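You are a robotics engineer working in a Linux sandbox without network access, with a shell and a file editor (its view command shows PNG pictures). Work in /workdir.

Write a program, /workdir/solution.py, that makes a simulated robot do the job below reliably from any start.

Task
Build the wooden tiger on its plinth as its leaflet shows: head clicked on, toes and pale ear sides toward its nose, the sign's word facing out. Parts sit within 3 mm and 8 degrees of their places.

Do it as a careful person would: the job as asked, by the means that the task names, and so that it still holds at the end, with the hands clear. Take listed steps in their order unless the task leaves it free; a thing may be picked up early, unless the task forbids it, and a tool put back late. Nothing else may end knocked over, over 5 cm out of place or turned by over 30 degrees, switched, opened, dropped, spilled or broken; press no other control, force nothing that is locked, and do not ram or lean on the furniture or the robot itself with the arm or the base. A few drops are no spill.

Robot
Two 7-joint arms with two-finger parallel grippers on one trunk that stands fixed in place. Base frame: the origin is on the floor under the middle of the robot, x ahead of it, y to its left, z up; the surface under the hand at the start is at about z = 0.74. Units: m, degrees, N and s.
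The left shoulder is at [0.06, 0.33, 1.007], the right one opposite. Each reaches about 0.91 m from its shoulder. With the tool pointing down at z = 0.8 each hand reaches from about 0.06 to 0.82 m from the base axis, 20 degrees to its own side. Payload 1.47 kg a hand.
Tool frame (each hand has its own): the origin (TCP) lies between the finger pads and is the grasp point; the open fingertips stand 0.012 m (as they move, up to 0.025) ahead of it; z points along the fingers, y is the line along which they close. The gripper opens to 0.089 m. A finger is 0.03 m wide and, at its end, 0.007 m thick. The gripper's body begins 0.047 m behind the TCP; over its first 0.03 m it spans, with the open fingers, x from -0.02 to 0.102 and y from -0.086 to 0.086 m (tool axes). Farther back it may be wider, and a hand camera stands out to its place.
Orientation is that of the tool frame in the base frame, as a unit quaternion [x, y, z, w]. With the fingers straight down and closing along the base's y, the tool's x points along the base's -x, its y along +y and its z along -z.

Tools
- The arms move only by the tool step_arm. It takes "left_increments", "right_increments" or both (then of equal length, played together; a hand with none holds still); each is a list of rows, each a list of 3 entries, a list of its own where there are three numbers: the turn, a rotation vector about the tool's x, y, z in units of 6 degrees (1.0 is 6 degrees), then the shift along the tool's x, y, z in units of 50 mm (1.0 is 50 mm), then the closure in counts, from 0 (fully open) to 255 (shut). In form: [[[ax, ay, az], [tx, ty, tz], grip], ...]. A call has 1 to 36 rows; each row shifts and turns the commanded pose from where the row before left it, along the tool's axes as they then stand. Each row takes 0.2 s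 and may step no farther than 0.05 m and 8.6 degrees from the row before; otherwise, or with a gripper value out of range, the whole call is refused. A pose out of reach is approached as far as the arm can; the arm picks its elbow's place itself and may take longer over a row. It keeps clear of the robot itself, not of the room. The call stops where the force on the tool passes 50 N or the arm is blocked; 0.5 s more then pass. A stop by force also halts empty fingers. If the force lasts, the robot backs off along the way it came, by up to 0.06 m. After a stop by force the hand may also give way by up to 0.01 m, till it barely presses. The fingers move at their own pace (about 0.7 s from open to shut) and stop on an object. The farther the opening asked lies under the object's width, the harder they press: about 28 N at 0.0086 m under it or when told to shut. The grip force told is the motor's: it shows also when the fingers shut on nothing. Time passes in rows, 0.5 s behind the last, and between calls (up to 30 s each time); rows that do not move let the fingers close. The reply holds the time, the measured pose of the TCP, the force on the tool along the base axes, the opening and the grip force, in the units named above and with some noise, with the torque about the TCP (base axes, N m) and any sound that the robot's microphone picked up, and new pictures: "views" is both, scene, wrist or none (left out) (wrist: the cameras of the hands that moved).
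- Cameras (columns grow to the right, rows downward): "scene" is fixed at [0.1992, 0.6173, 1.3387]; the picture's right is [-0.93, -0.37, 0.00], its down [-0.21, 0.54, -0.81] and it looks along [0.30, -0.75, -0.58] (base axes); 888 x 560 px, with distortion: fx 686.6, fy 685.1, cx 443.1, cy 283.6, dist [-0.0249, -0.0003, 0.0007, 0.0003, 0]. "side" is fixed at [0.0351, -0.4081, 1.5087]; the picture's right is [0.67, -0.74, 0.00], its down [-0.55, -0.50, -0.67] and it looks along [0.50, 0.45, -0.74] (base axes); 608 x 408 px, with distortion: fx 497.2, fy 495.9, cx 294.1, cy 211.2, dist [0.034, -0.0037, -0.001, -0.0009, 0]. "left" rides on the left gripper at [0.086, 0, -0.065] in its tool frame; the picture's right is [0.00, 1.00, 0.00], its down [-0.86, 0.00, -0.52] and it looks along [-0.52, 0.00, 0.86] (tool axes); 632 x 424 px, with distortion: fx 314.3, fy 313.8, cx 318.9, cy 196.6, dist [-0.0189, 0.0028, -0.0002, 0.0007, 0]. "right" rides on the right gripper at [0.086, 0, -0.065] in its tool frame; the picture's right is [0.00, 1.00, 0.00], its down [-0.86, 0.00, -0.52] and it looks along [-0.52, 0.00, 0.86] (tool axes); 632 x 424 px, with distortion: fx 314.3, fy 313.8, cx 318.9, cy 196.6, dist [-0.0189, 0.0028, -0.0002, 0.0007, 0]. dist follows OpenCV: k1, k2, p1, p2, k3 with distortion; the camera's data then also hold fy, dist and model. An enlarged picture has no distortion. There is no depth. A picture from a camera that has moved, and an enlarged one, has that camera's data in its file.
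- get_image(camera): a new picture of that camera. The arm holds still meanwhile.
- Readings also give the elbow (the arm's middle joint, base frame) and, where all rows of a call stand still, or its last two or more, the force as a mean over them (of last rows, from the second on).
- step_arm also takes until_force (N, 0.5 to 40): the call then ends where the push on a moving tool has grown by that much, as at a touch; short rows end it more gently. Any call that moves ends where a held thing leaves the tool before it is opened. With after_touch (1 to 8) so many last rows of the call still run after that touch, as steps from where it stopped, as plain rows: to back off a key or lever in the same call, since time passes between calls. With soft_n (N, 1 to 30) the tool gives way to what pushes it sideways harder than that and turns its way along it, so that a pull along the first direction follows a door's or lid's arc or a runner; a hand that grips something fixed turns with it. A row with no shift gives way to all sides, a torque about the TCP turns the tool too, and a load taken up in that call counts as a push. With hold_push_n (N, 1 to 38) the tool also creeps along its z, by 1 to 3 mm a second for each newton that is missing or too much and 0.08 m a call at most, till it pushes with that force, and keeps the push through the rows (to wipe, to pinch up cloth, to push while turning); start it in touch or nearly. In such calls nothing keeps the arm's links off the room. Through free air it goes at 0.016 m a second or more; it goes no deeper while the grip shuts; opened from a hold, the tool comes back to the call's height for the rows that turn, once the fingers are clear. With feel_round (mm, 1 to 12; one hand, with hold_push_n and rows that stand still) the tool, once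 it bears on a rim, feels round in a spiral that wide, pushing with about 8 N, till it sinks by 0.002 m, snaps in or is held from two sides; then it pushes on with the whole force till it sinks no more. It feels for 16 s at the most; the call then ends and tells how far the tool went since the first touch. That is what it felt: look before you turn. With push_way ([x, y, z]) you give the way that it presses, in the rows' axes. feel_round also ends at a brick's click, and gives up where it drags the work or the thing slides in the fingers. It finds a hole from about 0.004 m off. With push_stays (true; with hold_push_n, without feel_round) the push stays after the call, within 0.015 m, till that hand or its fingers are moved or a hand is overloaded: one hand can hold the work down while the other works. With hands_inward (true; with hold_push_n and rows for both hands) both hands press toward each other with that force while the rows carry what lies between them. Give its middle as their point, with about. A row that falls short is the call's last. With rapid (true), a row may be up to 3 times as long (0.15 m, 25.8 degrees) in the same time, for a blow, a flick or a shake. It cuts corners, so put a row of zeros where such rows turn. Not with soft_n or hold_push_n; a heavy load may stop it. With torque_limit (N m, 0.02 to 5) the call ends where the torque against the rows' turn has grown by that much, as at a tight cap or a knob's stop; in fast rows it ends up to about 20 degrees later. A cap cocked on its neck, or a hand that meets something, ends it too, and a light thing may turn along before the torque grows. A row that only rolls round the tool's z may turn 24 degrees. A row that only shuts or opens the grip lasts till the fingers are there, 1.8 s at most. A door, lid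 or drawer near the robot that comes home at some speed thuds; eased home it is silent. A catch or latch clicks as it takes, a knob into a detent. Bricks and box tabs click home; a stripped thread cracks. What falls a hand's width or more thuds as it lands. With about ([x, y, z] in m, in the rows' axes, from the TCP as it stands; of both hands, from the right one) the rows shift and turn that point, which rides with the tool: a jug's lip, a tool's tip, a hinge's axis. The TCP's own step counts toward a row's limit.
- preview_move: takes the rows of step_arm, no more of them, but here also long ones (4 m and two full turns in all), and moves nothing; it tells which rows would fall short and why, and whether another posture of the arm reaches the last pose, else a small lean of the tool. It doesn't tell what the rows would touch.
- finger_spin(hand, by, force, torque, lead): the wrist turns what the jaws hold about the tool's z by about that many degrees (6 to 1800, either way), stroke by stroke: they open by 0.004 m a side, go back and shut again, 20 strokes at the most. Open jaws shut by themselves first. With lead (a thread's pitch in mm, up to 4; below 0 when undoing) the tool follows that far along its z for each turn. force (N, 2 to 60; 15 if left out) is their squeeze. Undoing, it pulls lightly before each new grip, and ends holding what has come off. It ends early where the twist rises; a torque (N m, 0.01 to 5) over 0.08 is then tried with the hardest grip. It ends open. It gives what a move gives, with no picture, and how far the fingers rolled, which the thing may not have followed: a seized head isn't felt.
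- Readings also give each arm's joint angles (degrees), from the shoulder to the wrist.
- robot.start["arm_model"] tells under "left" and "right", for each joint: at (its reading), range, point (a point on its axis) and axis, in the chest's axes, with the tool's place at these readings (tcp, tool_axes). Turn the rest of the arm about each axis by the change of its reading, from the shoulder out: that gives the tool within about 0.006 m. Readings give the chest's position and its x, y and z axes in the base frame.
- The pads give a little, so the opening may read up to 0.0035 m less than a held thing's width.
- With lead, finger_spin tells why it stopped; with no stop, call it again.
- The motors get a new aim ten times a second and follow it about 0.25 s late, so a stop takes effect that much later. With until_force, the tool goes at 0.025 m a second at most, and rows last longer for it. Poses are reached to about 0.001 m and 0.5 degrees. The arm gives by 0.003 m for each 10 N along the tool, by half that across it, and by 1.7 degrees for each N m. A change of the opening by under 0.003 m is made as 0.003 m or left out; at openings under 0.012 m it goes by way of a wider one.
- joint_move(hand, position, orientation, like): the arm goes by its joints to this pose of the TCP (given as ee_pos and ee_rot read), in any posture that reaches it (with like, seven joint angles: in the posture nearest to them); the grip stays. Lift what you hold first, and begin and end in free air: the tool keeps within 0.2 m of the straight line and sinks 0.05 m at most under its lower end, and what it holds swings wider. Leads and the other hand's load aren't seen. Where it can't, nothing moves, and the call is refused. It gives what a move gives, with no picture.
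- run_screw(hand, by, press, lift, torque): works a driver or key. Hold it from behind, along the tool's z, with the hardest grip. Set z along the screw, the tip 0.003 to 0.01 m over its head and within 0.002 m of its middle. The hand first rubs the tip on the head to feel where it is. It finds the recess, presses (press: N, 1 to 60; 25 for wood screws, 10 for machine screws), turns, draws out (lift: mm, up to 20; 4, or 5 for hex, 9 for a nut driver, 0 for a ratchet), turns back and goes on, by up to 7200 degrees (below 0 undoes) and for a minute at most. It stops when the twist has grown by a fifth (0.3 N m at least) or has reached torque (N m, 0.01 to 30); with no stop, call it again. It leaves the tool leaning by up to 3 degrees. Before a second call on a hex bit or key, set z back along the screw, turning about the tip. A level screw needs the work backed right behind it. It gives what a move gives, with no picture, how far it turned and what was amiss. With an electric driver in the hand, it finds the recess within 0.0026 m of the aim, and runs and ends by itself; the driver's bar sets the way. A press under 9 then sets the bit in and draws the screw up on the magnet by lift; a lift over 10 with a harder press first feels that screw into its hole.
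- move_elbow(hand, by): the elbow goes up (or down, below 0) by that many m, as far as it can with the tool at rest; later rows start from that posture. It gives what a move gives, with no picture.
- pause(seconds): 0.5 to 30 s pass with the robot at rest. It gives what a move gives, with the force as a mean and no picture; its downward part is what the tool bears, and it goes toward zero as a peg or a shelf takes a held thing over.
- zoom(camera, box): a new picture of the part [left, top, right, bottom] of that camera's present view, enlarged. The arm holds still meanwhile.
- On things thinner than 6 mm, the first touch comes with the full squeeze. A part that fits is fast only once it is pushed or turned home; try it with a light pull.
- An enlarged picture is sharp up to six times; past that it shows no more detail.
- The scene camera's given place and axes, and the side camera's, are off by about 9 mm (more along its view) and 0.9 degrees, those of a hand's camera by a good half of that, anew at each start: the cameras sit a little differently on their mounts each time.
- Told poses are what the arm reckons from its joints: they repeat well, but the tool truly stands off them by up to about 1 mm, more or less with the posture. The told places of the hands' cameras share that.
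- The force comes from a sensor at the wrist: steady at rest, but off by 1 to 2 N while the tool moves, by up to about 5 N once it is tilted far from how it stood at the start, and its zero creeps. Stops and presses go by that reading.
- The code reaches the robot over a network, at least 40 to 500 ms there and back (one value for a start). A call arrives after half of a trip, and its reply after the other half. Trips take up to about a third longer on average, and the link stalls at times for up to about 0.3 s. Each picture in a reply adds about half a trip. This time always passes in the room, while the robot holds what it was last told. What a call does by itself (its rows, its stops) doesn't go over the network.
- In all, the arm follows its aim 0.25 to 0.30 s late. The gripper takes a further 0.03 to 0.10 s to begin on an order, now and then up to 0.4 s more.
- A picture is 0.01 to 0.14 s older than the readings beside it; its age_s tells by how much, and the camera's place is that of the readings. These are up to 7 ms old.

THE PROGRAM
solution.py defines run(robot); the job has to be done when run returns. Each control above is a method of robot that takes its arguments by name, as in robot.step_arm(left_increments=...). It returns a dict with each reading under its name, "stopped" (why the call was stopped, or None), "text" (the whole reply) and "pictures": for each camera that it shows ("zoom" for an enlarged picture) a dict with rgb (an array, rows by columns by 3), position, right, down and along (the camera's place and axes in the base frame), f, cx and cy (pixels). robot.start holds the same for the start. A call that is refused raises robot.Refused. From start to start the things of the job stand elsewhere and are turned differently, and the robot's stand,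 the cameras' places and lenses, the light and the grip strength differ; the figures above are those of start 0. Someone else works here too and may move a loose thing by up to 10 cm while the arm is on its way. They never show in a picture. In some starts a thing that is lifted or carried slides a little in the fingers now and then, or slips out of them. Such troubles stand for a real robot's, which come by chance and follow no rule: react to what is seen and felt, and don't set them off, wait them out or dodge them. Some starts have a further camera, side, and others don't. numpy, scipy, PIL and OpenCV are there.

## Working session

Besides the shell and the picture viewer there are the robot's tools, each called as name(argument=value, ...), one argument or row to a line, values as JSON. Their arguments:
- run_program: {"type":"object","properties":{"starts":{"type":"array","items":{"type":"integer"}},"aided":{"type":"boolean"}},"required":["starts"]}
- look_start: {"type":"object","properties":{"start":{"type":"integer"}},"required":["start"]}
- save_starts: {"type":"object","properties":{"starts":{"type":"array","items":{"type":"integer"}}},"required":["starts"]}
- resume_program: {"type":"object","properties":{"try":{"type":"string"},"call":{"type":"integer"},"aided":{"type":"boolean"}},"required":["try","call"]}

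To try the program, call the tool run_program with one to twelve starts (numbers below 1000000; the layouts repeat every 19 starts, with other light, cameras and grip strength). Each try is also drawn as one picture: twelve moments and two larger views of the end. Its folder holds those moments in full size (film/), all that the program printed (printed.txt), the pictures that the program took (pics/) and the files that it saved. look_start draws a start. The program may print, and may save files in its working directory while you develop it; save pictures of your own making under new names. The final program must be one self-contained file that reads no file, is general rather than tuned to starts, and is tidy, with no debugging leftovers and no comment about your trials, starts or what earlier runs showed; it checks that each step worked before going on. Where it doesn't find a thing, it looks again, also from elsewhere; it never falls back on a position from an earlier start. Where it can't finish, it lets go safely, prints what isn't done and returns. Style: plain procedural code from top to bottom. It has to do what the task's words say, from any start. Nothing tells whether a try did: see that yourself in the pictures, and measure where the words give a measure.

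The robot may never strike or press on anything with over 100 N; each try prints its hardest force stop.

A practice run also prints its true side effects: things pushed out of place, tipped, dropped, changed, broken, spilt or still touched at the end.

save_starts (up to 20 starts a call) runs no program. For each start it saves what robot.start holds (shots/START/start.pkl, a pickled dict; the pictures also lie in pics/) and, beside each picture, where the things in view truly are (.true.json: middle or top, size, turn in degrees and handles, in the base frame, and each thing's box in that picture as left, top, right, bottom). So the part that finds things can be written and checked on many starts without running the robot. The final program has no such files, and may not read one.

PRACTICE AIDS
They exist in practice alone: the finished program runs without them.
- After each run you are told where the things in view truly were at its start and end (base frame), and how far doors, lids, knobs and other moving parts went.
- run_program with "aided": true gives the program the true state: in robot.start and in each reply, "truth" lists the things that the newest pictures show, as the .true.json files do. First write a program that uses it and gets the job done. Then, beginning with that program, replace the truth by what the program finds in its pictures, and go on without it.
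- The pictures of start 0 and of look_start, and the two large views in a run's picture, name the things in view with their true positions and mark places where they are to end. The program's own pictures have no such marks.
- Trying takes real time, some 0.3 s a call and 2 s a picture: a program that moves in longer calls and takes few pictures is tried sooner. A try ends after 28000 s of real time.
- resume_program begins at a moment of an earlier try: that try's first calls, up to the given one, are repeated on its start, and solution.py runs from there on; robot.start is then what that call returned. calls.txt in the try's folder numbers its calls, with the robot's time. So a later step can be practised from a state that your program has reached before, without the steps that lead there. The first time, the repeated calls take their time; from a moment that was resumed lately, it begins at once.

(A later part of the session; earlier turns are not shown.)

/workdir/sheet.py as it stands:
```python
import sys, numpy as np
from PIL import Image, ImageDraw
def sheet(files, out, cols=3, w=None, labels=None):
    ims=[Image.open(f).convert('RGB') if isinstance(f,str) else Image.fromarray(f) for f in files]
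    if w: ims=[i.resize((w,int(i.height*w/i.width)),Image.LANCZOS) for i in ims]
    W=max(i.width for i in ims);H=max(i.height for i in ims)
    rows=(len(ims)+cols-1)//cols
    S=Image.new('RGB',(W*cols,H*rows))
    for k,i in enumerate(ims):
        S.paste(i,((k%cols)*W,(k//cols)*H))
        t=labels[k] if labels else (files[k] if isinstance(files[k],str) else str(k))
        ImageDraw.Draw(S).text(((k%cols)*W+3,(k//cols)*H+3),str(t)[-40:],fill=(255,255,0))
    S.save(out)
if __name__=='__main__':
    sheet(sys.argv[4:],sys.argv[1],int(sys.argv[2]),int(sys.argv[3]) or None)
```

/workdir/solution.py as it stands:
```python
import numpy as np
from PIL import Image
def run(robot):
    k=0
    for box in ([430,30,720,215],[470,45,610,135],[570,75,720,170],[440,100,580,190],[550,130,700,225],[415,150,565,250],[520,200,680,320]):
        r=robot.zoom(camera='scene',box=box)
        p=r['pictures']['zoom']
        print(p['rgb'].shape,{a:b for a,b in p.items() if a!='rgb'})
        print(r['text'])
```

run_program(
  starts=[16],
)

```text
start 16: the program ran to its end; ended at 1 s after 7 calls; force stops 0; side effects: none; picture: runs/002_start16/film.png
truly, at the start (base frame, m): tiger plinth middle [0.509, 0.085, 0.751], turned -1.0 degrees; front leg middle [0.367, 0.295, 0.774], turned 54.0 degrees; front leg middle [0.454, 0.265, 0.774], turned 59.0 degrees; hind leg middle [0.393, 0.225, 0.774], turned 68.0 degrees; hind leg middle [0.375, 0.394, 0.774], turned 72.0 degrees; tiger body middle [0.566, 0.298, 0.779], turned -122.0 degrees; neck ruff middle [0.608, -0.041, 0.747], turned -21.0 degrees; tiger ear middle [0.517, -0.069, 0.763], turned -89.0 degrees; tiger ear middle [0.517, -0.119, 0.763], turned -89.0 degrees; tiger tail middle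 [0.589, -0.209, 0.747], turned -107.0 degrees; name sign middle [0.464, -0.125, 0.761], turned -89.0 degrees; tiger head middle [0.321, -0.148, 0.763], turned 126.0 degrees; long rose stem middle [0.555, -0.288, 0.832], turned -90.0 degrees; long rose stem middle [0.556, -0.348, 0.832], turned -90.0 degrees; short rose stem middle [0.495, -0.29, 0.812], turned -90.0 degrees; short rose stem middle [0.495, -0.35, 0.812], turned -90.0 degrees
truly, at the end (base frame, m): tiger plinth middle [0.509, 0.085, 0.751], turned -1.0 degrees; front leg middle [0.367, 0.295, 0.774], turned 54.0 degrees; front leg middle [0.454, 0.265, 0.774], turned 59.0 degrees; hind leg middle [0.393, 0.225, 0.774], turned 68.0 degrees; hind leg middle [0.375, 0.394, 0.774], turned 72.0 degrees; tiger body middle [0.566, 0.298, 0.779], turned -122.0 degrees; neck ruff middle [0.608, -0.041, 0.747], turned -21.0 degrees; tiger ear middle [0.517, -0.069, 0.763], turned -89.0 degrees; tiger ear middle [0.517, -0.119, 0.763], turned -89.0 degrees; tiger tail middle [0.589, -0.209, 0.747], turned -107.0 degrees; name sign middle [0.464, -0.125, 0.761], turned -89.0 degrees; tiger head middle [0.321, -0.148, 0.763], turned 126.0 degrees; long rose stem middle [0.555, -0.288, 0.832], turned -90.0 degrees; long rose stem middle [0.556, -0.348, 0.832], turned -90.0 degrees; short rose stem middle [0.495, -0.29, 0.812], turned -90.0 degrees; short rose stem middle [0.495, -0.35, 0.812], turned -90.0 degrees
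(562, 888, 3) {'position': array([-0.0681, -0.4125,  1.4527]), 'right': array([ 0.7058, -0.7085,  0.    ]), 'down': array([-0.4556, -0.4539, -0.7658]), 'along': array([ 0.5425,  0.5405, -0.6431]), 'f': 2215.8, 'cx': 45.2, 'cy': 768.7, 'age_s': 0.094}
3.00 times; it has an f, cx and cy of its own
(562, 888, 3) {'position': array([-0.0681, -0.4125,  1.4527]), 'right': array([ 0.7058, -0.7085,  0.    ]), 'down': array([-0.4556, -0.4539, -0.7658]), 'along': array([ 0.5425,  0.5405, -0.6431]), 'f': 4555.9, 'cx': -156.7, 'cy': 1483.0, 'age_s': 0.094}
6.17 times; it has an f, cx and cy of its own
(562, 888, 3) {'position': array([-0.0681, -0.4125,  1.4527]), 'right': array([ 0.7058, -0.7085,  0.    ]), 'down': array([-0.4556, -0.4539, -0.7658]), 'along': array([ 0.5425,  0.5405, -0.6431]), 'f': 4306.5, 'cx': -739.4, 'cy': 1227.7, 'age_s': 0.102}
5.84 times; it has an f, cx and cy of its own
(562, 888, 3) {'position': array([-0.0681, -0.4125,  1.4527]), 'right': array([ 0.7058, -0.7085,  0.    ]), 'down': array([-0.4556, -0.4539, -0.7658]), 'along': array([ 0.5425,  0.5405, -0.6431]), 'f': 4572.4, 'cx': 28.2, 'cy': 1143.7, 'age_s': 0.079}
6.20 times; it has an f, cx and cy of its own
(562, 888, 3) {'position': array([-0.0681, -0.4125,  1.4527]), 'right': array([ 0.7058, -0.7085,  0.    ]), 'down': array([-0.4556, -0.4539, -0.7658]), 'along': array([ 0.5425,  0.5405, -0.6431]), 'f': 4324.9, 'cx': -625.5, 'cy': 906.4, 'age_s': 0.069}
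5.86 times; it has an f, cx and cy of its own
(562, 888, 3) {'position': array([-0.0681, -0.4125,  1.4527]), 'right': array([ 0.7058, -0.7085,  0.    ]), 'down': array([-0.4556, -0.4539, -0.7658]), 'along': array([ 0.5425,  0.5405, -0.6431]), 'f': 4129.8, 'cx': 180.8, 'cy': 750.7, 'age_s': 0.08}
5.60 times; it has an f, cx and cy of its own
(562, 888, 3) {'position': array([-0.0681, -0.4125,  1.4527]), 'right': array([ 0.7058, -0.7085,  0.    ]), 'down': array([-0.4556, -0.4539, -0.7658]), 'along': array([ 0.5425,  0.5405, -0.6431]), 'f': 3441.0, 'cx': -289.3, 'cy': 391.8, 'age_s': 0.1}
4.66 times; it has an f, cx and cy of its own
```

```bash
cd /workdir; ls -R runs/002_start16 | head -60; cat runs/002_start16/calls.txt; python3 sheet.py /tmp/a.png 2 0 runs/002_start16/pics/00[2-7]*zoom*.png
```

```text
runs/002_start16:
calls.txt
film
film.png
pics
printed.txt
solution.py

runs/002_start16/film:
00_0s.png
01_0s.png
02_0s.png
03_0s.png
04_0s.png
05_0s.png
06_1s.png
07_1s.png
08_1s.png
09_1s.png
10_1s.png
11_1s.png

runs/002_start16/pics:
000_left.json
000_left.png
000_right.json
000_right.png
000_scene.json
000_scene.png
000_side.json
000_side.png
001_zoom.json
001_zoom.png
002_zoom.json
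002_zoom.png
003_zoom.json
003_zoom.png
004_zoom.json
004_zoom.png
005_zoom.json
005_zoom.png
006_zoom.json
006_zoom.png
007_zoom.json
007_zoom.png
1 0.1 s zoom
2 0.2 s zoom
3 0.3 s zoom
4 0.4 s zoom
5 0.5 s zoom
6 0.6 s zoom
7 0.7 s zoom
```

View /tmp/a.png

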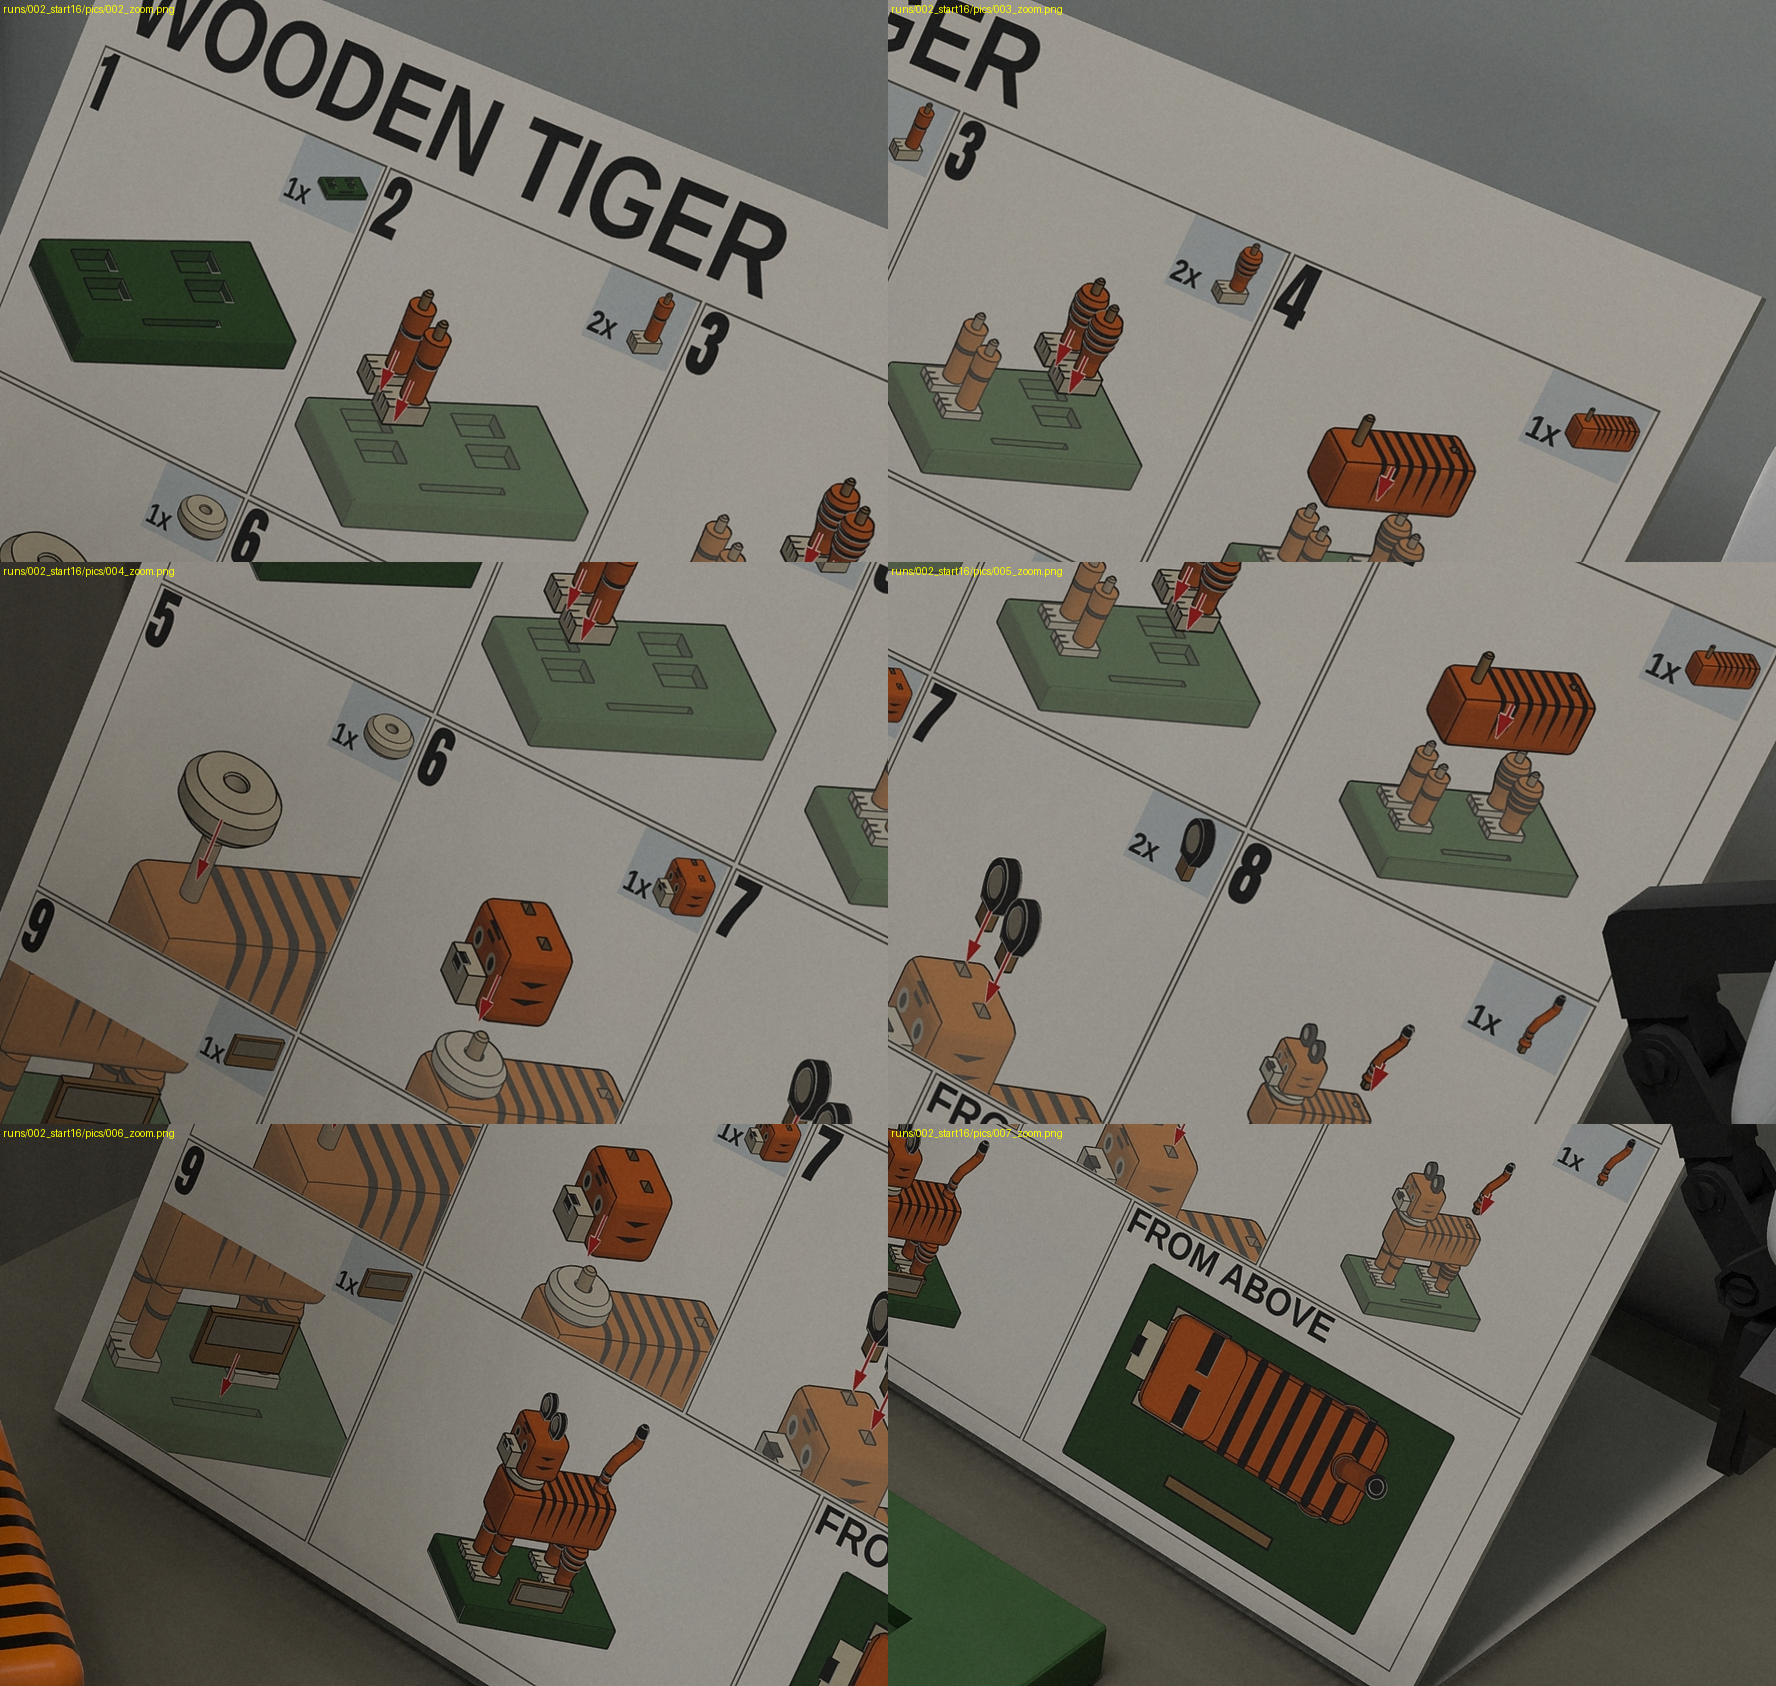

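View /workdir/runs/002_start16/film.png

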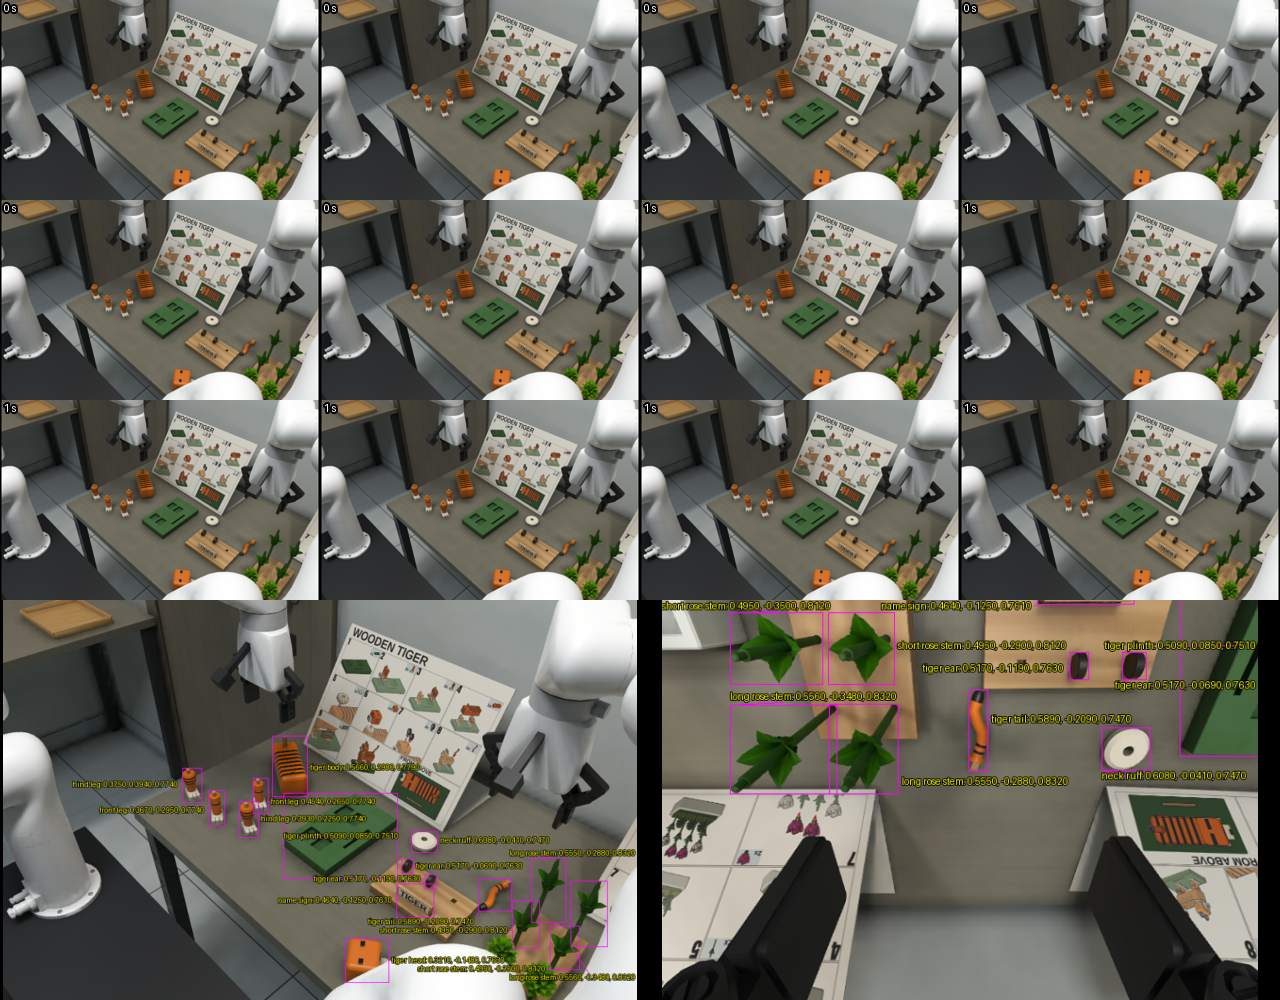

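```bash
cd /workdir; cat > truth.py <<'E'
import json,glob,pickle
def things(s):
    T={}
    for f in glob.glob(f'/workdir/shots/{s}/pics/*.true.json'):
        for t in json.load(open(f))['things']:
            T[(t['name'],tuple(t['centre']))]=t
    return [T[k] for k in sorted(T)]
E
python3 - <<'E'
from truth import *
import numpy as np
import matplotlib
E
python3 - <<'E'
from truth import *
import numpy as np, cv2
tiles=[]
for s in range(19):
    im=np.full((330,480,3),255,np.uint8)
    P=lambda x,y:(int((0.65-y)*400),int((0.85-x)*400))
    for x in np.arange(0.1,0.85,0.1): cv2.line(im,P(x,-.6),P(x,.7),(230,230,230))
    for y in np.arange(-.5,0.7,0.1): cv2.line(im,P(0,y),P(.9,y),(230,230,230) if abs(y)>.01 else (150,150,150))
    for t in things(s):
        c=t['centre'];a=np.radians(t['yaw']);sx,sy=t['size'][:2]
        if t['name']=='tiger tail': sx,sy=0.088,0.03
        R=np.array([[np.cos(a),-np.sin(a)],[np.sin(a),np.cos(a)]])
        pts=[P(*(c[:2]+R@np.array([i*sx/2,j*sy/2]))) for i,j in((1,1),(1,-1),(-1,-1),(-1,1))]
        col=(0,140,0) if ('stem' in t['name'] or 'sprig' in t['name']) else (0,100,255)
        cv2.polylines(im,[np.array(pts)],True,col)
        cv2.line(im,P(*c[:2]),P(*(c[:2]+R[:,0]*sx/2)),(255,0,0))
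        cv2.putText(im,t['name'].split()[-1][:2] if 'leg' not in t['name'] else t['name'][0],P(*c[:2]),0,0.35,(0,0,0))
    for y in (.33,-.33): cv2.circle(im,P(.06,y),25,(0,0,0))
    cv2.putText(im,str(s),(5,15),0,0.6,(0,0,0))
    cv2.rectangle(im,(0,0),(479,329),(0,0,0))
    tiles.append(im)
tiles.append(tiles[0]*0)
cv2.imwrite('/tmp/a.png',np.vstack([np.hstack(tiles[i*4:i*4+4]) for i in range(5)]))
for s in range(19):
    T=things(s)
    print(s,[(t['name'].split()[-1],t['centre'][:2],t['yaw'],t['tilt'],t['foot_top_z']) for t in T if t['name'] in('tiger plinth','tiger tail')], set(t['name'] for t in T)-set(t['name'] for t in things(0)))
E
```

```text
0 [('plinth', [0.551, 0.07], -178.0, 0, [0.74, 0.762]), ('tail', [0.42, -0.274], -44.0, 95, [0.732, 0.763])] set()
1 [('plinth', [0.408, 0.161], -91.0, 0, [0.74, 0.762]), ('tail', [0.334, -0.117], 174.0, 95, [0.733, 0.762])] set()
2 [('plinth', [0.555, 0.077], 173.0, 0, [0.74, 0.762]), ('tail', [0.644, -0.054], 129.0, 95, [0.732, 0.763])] set()
3 [('plinth', [0.389, 0.003], -87.0, 0, [0.74, 0.762]), ('tail', [0.527, 0.04], -50.0, 95, [0.733, 0.762])] set()
4 [('plinth', [0.422, 0.103], 92.0, 0, [0.74, 0.762]), ('tail', [0.36, -0.053], -95.0, 95, [0.733, 0.762])] set()
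5 [('plinth', [0.422, 0.147], -89.0, 0, [0.74, 0.762]), ('tail', [0.546, 0.027], 6.0, 95, [0.733, 0.762])] set()
6 [('plinth', [0.488, 0.037], 0.0, 0, [0.74, 0.762]), ('tail', [0.34, -0.009], -151.0, 95, [0.732, 0.763])] set()
7 [('plinth', [0.368, -0.071], 86.0, 0, [0.74, 0.762]), ('tail', [0.52, -0.27], -85.0, 94, [0.733, 0.762])] set()
8 [('plinth', [0.412, 0.13], -84.0, 0, [0.74, 0.762]), ('tail', [0.23, -0.027], 129.0, 94, [0.734, 0.76])] set()
9 [('plinth', [0.438, 0.012], -90.0, 0, [0.74, 0.762]), ('tail', [0.548, -0.055], -18.0, 95, [0.732, 0.763])] set()
10 [('plinth', [0.531, 0.007], 117.0, 0, [0.74, 0.762]), ('tail', [0.642, -0.239], -149.0, 95, [0.733, 0.762])] set()
11 [('plinth', [0.477, 0.067], -159.0, 0, [0.74, 0.762]), ('tail', [0.558, -0.153], -130.0, 94, [0.733, 0.761])] set()
12 [('plinth', [0.464, 0.014], 121.0, 0, [0.74, 0.762]), ('tail', [0.276, -0.2], 118.0, 95, [0.732, 0.763])] set()
13 [('plinth', [0.371, 0.107], -45.0, 0, [0.74, 0.762]), ('tail', [0.668, -0.215], 157.0, 95, [0.733, 0.762])] set()
14 [('plinth', [0.542, 0.181], -84.0, 0, [0.74, 0.762]), ('tail', [0.425, 0.22], -1.0, 95, [0.732, 0.763])] set()
15 [('plinth', [0.531, 0.064], -40.0, 0, [0.74, 0.762]), ('tail', [0.495, -0.239], 16.0, 94, [0.733, 0.761])] set()
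16 [('plinth', [0.509, 0.085], -1.0, 0, [0.74, 0.762]), ('tail', [0.589, -0.209], -107.0, 94, [0.733, 0.761])] set()
17 [('plinth', [0.495, 0.06], -90.0, 0, [0.74, 0.762]), ('tail', [0.62, -0.012], -119.0, 94, [0.733, 0.761])] set()
18 [('plinth', [0.363, 0.079], -58.0, 0, [0.74, 0.762]), ('tail', [0.54, -0.042], 89.0, 95, [0.732, 0.763])] set()Traceback (most recent call last):
  File "<stdin>", line 3, in <module>
ModuleNotFoundError: No module named 'matplotlib'
```

View /tmp/a.png

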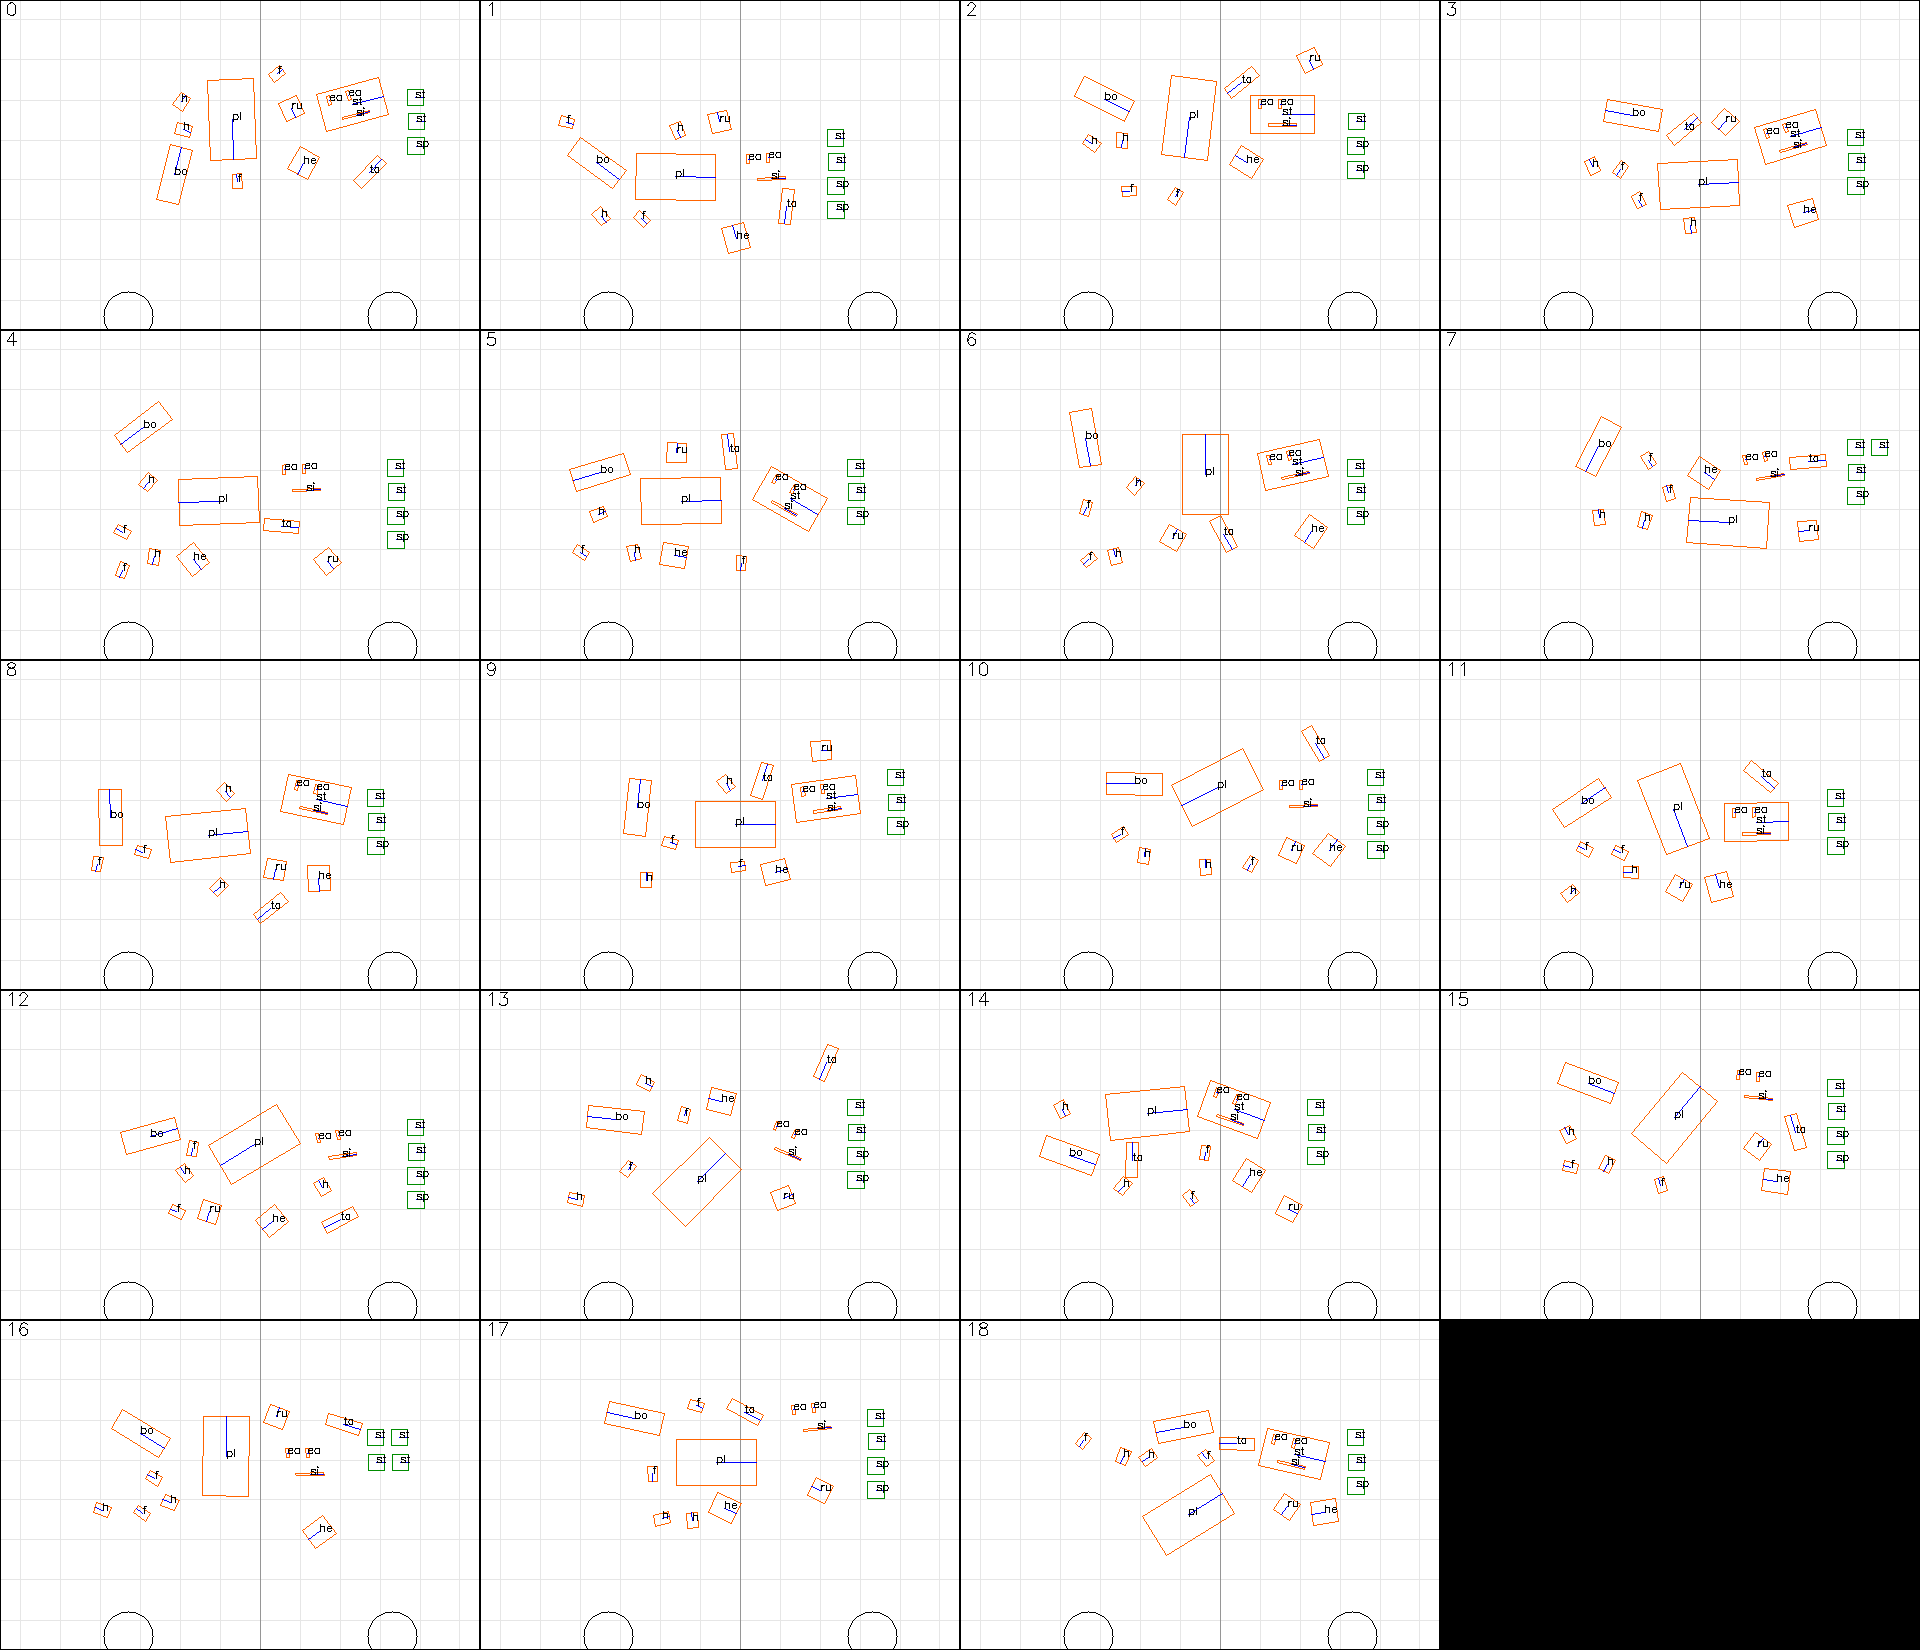

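```bash
cd /workdir; mkdir -p dev; cat > dev/base0.py <<'E'
import numpy as np, cv2, time, pickle
from scipy.spatial.transform import Rotation as Rot
S={}
CAM_T=np.array([0.086,0,-0.065])
def pose(p,R):
    T=np.eye(4);T[:3,:3]=R;T[:3,3]=p;return T
def tool(h): return pose(S['r'][h+'_ee_pos'],Rot.from_quat(S['r'][h+'_ee_rot']).as_matrix())
def down(yaw,pitch=0):
    """tool x at azimuth yaw; pitch>0 tips fingers toward tool x"""
    return (Rot.from_euler('z',yaw,degrees=True)*Rot.from_euler('x',180,degrees=True)*Rot.from_euler('y',pitch,degrees=True)).as_matrix()
def call(name,**k):
    t=time.time()
    r=getattr(S['robot'],name)(**k)
    if 'left_ee_pos' in r or 'right_ee_pos' in r: S['r'].update({a:b for a,b in r.items() if a!='pictures'})
    if r.get('stopped'): print('STOPPED',name,r['stopped'])
    if S.get('verbose'): print(name,round(time.time()-t,2),r['text'])
    return r
def rows_to(A,B,grip,step=0.045,ang=8.0):
    rv=Rot.from_matrix(A[:3,:3].T@B[:3,:3]).as_rotvec()
    d=B[:3,3]-A[:3,3]
    n=int(max(1,np.ceil(np.linalg.norm(d)/step),np.ceil(np.degrees(np.linalg.norm(rv))/ang)))
    rows=[]
    for i in range(n):
        R=A[:3,:3]@Rot.from_rotvec(rv*i/n).as_matrix()
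        rows.append([list(np.degrees(rv)/n/6),list(R.T@d/n/0.05),grip])
    return rows
def move(h,B,**k):
    rows=rows_to(tool(h),B,S['grip'][h],k.pop('step',0.045))
    r=call('step_arm',**{h+'_increments':rows},**k)
    E=np.linalg.inv(B)@tool(h)
    print('move',h,len(rows),'err mm',np.round(E[:3,3]*1e3,1),'deg',np.round(np.degrees(Rot.from_matrix(E[:3,:3]).as_rotvec()),2),S['r'][h+'_joint angles'])
    return r
def grip(h,g):
    S['grip'][h]=g
    return call('step_arm',**{h+'_increments':[[[0,0,0],[0,0,0],g]]})
def init(robot):
    S.update(robot=robot,r=dict(robot.start),grip={'left':0,'right':0},shots=[])
    p=robot.start['pictures']
    for h in('left','right'):
        c=p[h];S['cam'+h]=np.linalg.inv(tool(h))@pose(c['position'],np.array([c['right'],c['down'],c['along']]).T)
        S['K'+h]=(c['f'],c['cx'],c['cy'],c['rgb'].shape[1],c['rgb'].shape[0])
def view_pose(h,P,yaw,pitch,dist,up=8):
    R=down(yaw,pitch);C=S['cam'+h]
    d=C[:3,:3]@np.array([0,-np.sin(np.radians(up)),np.cos(np.radians(up))])
    return pose(np.array(P)-R@(C[:3,3]+d*dist),R)
def shot(h,tag,P=None,rad=None):
    if P is None:
        r=call('get_image',camera=h);p=r['pictures'][h]
    else:
        f,cx,cy,W,H=S['K'+h]
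        q=(np.linalg.inv(tool(h)@S['cam'+h])@np.r_[P,1])[:3]
        u,v=f*q[0]/q[2]+cx,f*q[1]/q[2]+cy;s=f*rad/q[2]
        box=[max(0,u-s*1.45),max(0,v-s),min(W,u+s*1.45),min(H,v+s)]
        r=call('zoom',camera=h,box=[int(b) for b in box]);p=r['pictures']['zoom']
    S['shots'].append(dict(tag=tag,hand=h,tool=tool(h),gap=S['r'][h+'_finger_gap'],q=S['r'][h+'_joint angles'],pic=p))
    return p
def save():
    pickle.dump(S['shots'],open('shots.pkl','wb'))
def truth(name):
    return [t for t in S['robot'].start['truth'] if t['name']==name]
E
cat > dev/ex1.py <<'E'
def run(robot):
    init(robot)
    print(robot.start['truth'] if not isinstance(robot.start['truth'],list) else len(robot.start['truth']))
    print(S['camleft'],S['camright'])
    S['verbose']=True
    move('right',pose([0.25,-0.45,1.1],down(180)))
    h='left'
    P=np.array(truth('tiger plinth')[0]['centre'])
    move(h,view_pose(h,P,180,0,0.30))
    shot(h,'plinth');shot(h,'plinth',P,0.11)
    S['verbose']=False
    for yaw,pitch,d in((180,20,0.27),(180,-10,0.3),(225,0,0.3),(270,0,0.3),(270,20,0.27),(315,0,0.3),(360,0,0.3),(360,20,.27),(405,0,.3),(450,0,.3),(450,20,.27),(360,0,.35),(270,0,.35),(180,0,.35)):
        move(h,view_pose(h,P,yaw,pitch,d))
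        shot(h,'plinth');shot(h,'plinth',P,0.11)
    save()
E
cat dev/base0.py dev/ex1.py > solution.py
```

```text
(no output)
```

run_program(
  starts=[4],
  aided=true,
)

```text
start 4: the program ran to its end; ended at 44 s after 46 calls; force stops 0; side effects: none; picture: runs/003_start4/film.png
truly, at the start (base frame, m): tiger plinth middle [0.422, 0.103, 0.751], turned 92.0 degrees; front leg middle [0.345, 0.344, 0.774], turned 59.0 degrees; front leg middle [0.249, 0.344, 0.774], turned 158.0 degrees; hind leg middle [0.283, 0.265, 0.774], turned 169.0 degrees; hind leg middle [0.469, 0.28, 0.774], turned 141.0 degrees; tiger body middle [0.607, 0.292, 0.779], turned 127.0 degrees; neck ruff middle [0.272, -0.169, 0.747], turned -140.0 degrees; tiger ear middle [0.501, -0.06, 0.763], turned -88.0 degrees; tiger ear middle [0.503, -0.11, 0.763], turned -88.0 degrees; tiger tail middle [0.36, -0.053, 0.747], turned -95.0 degrees; name sign middle [0.45, -0.117, 0.761], turned -88.0 degrees; tiger head middle [0.277, 0.167, 0.763], turned -141.0 degrees; long rose stem middle [0.505, -0.338, 0.832], turned -90.0 degrees; leaf sprig middle [0.385, -0.34, 0.795], turned -90.0 degrees; short rose stem middle [0.445, -0.34, 0.812], turned -90.0 degrees; leaf sprig middle [0.325, -0.34, 0.795], turned -90.0 degrees
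truly, at the end (base frame, m): tiger plinth middle [0.422, 0.103, 0.751], turned 92.0 degrees; front leg middle [0.345, 0.344, 0.774], turned 59.0 degrees; front leg middle [0.249, 0.344, 0.774], turned 158.0 degrees; hind leg middle [0.283, 0.265, 0.774], turned 169.0 degrees; hind leg middle [0.469, 0.28, 0.774], turned 141.0 degrees; tiger body middle [0.607, 0.292, 0.779], turned 127.0 degrees; neck ruff middle [0.272, -0.169, 0.747], turned -140.0 degrees; tiger ear middle [0.501, -0.06, 0.763], turned -88.0 degrees; tiger ear middle [0.503, -0.11, 0.763], turned -88.0 degrees; tiger tail middle [0.36, -0.053, 0.747], turned -95.0 degrees; name sign middle [0.45, -0.117, 0.761], turned -88.0 degrees; tiger head middle [0.277, 0.167, 0.763], turned -141.0 degrees; leaf sprig middle [0.325, -0.34, 0.795], turned -90.0 degrees; leaf sprig middle [0.385, -0.4, 0.795], turned -90.0 degrees; leaf sprig middle [0.385, -0.34, 0.795], turned -90.0 degrees; short rose stem middle [0.445, -0.4, 0.812], turned -90.0 degrees
114.6, -159.3]
step_arm 5.76 time: 6.0
left_ee_pos: [0.3911, 0.103, 0.9612]
left_ee_rot: [0.0, 1.0, 0.001, 0.0]
left_ft_force: [-0.1, 0.1, 0.3]
left_torque: [-0.02, -0.04, 0.0]
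left_finger_gap: 0.0889
left_grip_force: 0.0
left_joint angles: [-52.8, -52.4, 67.9, 127.2, 47.7, 82.4, 175.3]
left_elbow: [-0.0342, 0.1249, 1.2018]
right_ee_pos: [0.2503, -0.45, 1.1001]
right_ee_rot: [0.0, 1.0, 0.0, 0.0]
right_ft_force: [-0.1, -0.5, 0.4]
right_torque: [0.08, -0.01, 0.0]
right_finger_gap: 0.0889
right_grip_force: 0.0
right_joint angles: [46.5, -71.0, -30.9, 129.7, -32.3, 114.6, -159.3]
right_elbow: [-0.101, -0.5388, 1.1451]
left joints allow a turn about the tool's z of: [360.0, -10.0]
chest position: [0.0, 0.0001, 1.0069]
chest axes: [[1.0, -0.0001, 0.0], [0.0001, 1.0, 0.0], [0.0, 0.0, 1.0]]
move left 13 err mm [-0.6 -0.7  0.4] deg [-0.11  0.   -0.  ] [-52.8, -52.4, 67.9, 127.2, 47.7, 82.4, 175.3]
get_image 1.95 taken
zoom 1.38 1.79 times; it has an f, cx and cy of its own
move left 3 err mm [ 0.6  0.1 -0.5] deg [0.21 0.17 0.15] [-94.4, -50.0, 94.7, 98.1, 48.0, 101.3, 172.1]
move left 4 err mm [0.5 0.3 0.3] deg [ 0.09 -0.1  -0.24] [-40.4, -68.6, 61.8, 140.1, 56.2, 80.0, 174.3]
move left 6 err mm [13.3 40.8  7.8] deg [ 3.12 -8.45 38.48] [-49.0, -77.8, 62.1, 136.3, 61.9, 90.6, 175.6]
move left 11 err mm [-29.2  60.5   7.8] deg [ 6.57 -7.1  83.61] [-49.0, -77.7, 62.1, 136.3, 61.9, 90.6, 175.6]
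move left 11 err mm [51.8 60.5 -6.8] deg [ -8.12 -23.36  84.16] [-49.0, -77.7, 62.1, 136.3, 61.9, 90.6, 175.6]
move left 17 err mm [-73.2  44.2   7.8] deg [ 10.    -4.6  128.49] [-49.0, -77.7, 62.1, 136.3, 61.9, 90.6, 175.6]
move left 22 err mm [-92.7   1.6   7.8] deg [ 13.4   -0.52 173.29] [-49.0, -77.7, 62.1, 136.3, 61.9, 90.6, 175.6]
move left 22 err mm [ -7.9   1.6 -28.5] deg [-16.91  -2.15 173.13] [-49.0, -77.7, 62.1, 136.3, 61.9, 90.6, 175.6]
move left 18 err mm [-0.2  0.  -0.1] deg [-0.11 -0.04 -0.03] [-59.7, -35.9, 74.8, 122.2, 36.6, 72.5, 44.1]
move left 6 err mm [ 0.2  0.2 -0.2] deg [ 0.   -0.32  0.16] [-59.4, -48.7, 69.6, 125.7, 45.9, 80.1, 81.0]
move left 3 err mm [-0.1 -0.2  0.8] deg [-0.08  0.44 -0.01] [-66.7, -58.7, 86.2, 108.5, 38.6, 85.8, 97.4]
move left 12 err mm [ 0.3 -0.4 -0.3] deg [-0.34  0.11 -0.23] [-64.2, -21.9, 82.5, 110.4, 22.9, 73.7, 11.2]
move left 12 err mm [-0.9 -0.6 -0.3] deg [ 0.08 -0.08  0.4 ] [-34.6, -11.3, 67.4, 114.4, 10.9, 70.3, -61.6]
move left 12 err mm [ 0.6 -0.6 -0.1] deg [ 0.11 -0.11 -0.34] [-9.5, -24.0, 39.3, 128.0, 15.8, 71.6, -157.5]
```

```bash
cd /workdir; head -50 runs/003_start4/printed.txt | cut -c1-600; ls runs/003_start4; cat runs/003_start4/calls.txt | head -12; python3 sheet.py /tmp/a.png 3 0 $(ls runs/003_start4/pics/*zoom.png | sed -n '1p;2p;10p;11p;12p;13p')
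```

```text
16
[[ 5.000e-04 -8.560e-01 -5.169e-01  8.630e-02]
 [ 1.000e+00  7.000e-04 -4.000e-04 -6.000e-04]
 [ 7.000e-04 -5.169e-01  8.560e-01 -6.530e-02]
 [ 0.000e+00  0.000e+00  0.000e+00  1.000e+00]] [[ 1.300e-03 -8.567e-01 -5.158e-01  8.610e-02]
 [ 1.000e+00  1.400e-03  3.000e-04  6.000e-04]
 [ 5.000e-04 -5.158e-01  8.567e-01 -6.410e-02]
 [ 0.000e+00  0.000e+00  0.000e+00  1.000e+00]]
step_arm 3.13 time: 2.5
left_ee_pos: [0.3114, 0.642, 0.993]
left_ee_rot: [0.001, 1.0, 0.0, 0.0]
left_ft_force: [0.2, 0.2, 0.1]
left_torque: [-0.05, 0.01, 0.0]
left_finger_gap: 0.0889
left_grip_force: 0.0
left_joint angles: [-33.3, -14.8, -16.3, 127.4, -4.4, 66.9, 132.6]
left_elbow: [0.0302, 0.328, 1.3028]
right_ee_pos: [0.2499, -0.4502, 1.1001]
right_ee_rot: [0.0, 1.0, 0.001, 0.001]
right_ft_force: [-0.4, -0.4, 0.1]
right_torque: [0.07, -0.05, 0.0]
right_finger_gap: 0.0889
right_grip_force: 0.0
right_joint angles: [46.4, -71.2, -30.9, 129.8, -32.2, 114.6, -159.3]
right_elbow: [-0.1022, -0.539, 1.1441]
right joints allow a turn about the tool's z of: [360.0, -70.0]
chest position: [0.0, 0.0001, 1.0069]
chest axes: [[1.0, -0.0001, 0.0], [0.0001, 1.0, -0.0001], [0.0, 0.0001, 1.0]]
move right 8 err mm [ 0.1 -0.2 -0.1] deg [-0.11 -0.11 -0.  ] [46.4, -71.2, -30.9, 129.8, -32.2, 114.6, -159.3]
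step_arm 5.76 time: 6.0
left_ee_pos: [0.3911, 0.103, 0.9612]
left_ee_rot: [0.0, 1.0, 0.001, 0.0]
left_ft_force: [-0.1, 0.1, 0.3]
left_torque: [-0.02, -0.04, 0.0]
left_finger_gap: 0.0889
left_grip_force: 0.0
left_joint angles: [-52.8, -52.4, 67.9, 127.2, 47.7, 82.4, 175.3]
left_elbow: [-0.0342, 0.1249, 1.2018]
right_ee_pos: [0.2503, -0.45, 1.1001]
right_ee_rot: [0.0, 1.0, 0.0, 0.0]
right_ft_force: [-0.1, -0.5, 0.4]
right_torque: [0.08, -0.01, 0.0]
right_finger_gap: 0.0889
right_grip_force: 0.0
right_joint angles: [46.5, -71.0, -30.9, 129.7, -32.3, 114.6, -159.3]
right_elbow: [-0.101, -0.5388, 1.1451]
left joints allow a turn about the tool's z of: [360.0, -10.0]
chest position: [0.0, 0.0001, 1.0069]
chest axes: [[1.0, -0.0001, 0.0], [0.0001, 1.0, 0.0], [0.0, 0.0, 1.0]]
move left 13 err mm [-0.6 -0.7  0.4] deg [-0.11  0.   -0.  ] [-52.8, -52.4, 67.9, 127.2, 47.7, 82.4, 175.3]
calls.txt
film
film.png
pics
printed.txt
shots.pkl
solution.py
1 2.5 s step_arm
2 6.0 s step_arm
3 6.2 s get_image
4 6.6 s zoom
5 8.1 s step_arm
6 8.3 s get_image
7 8.7 s zoom
8 10.6 s step_arm
9 10.8 s get_image
10 11.2 s zoom
11 12.5 s step_arm
12 12.7 s get_image
```

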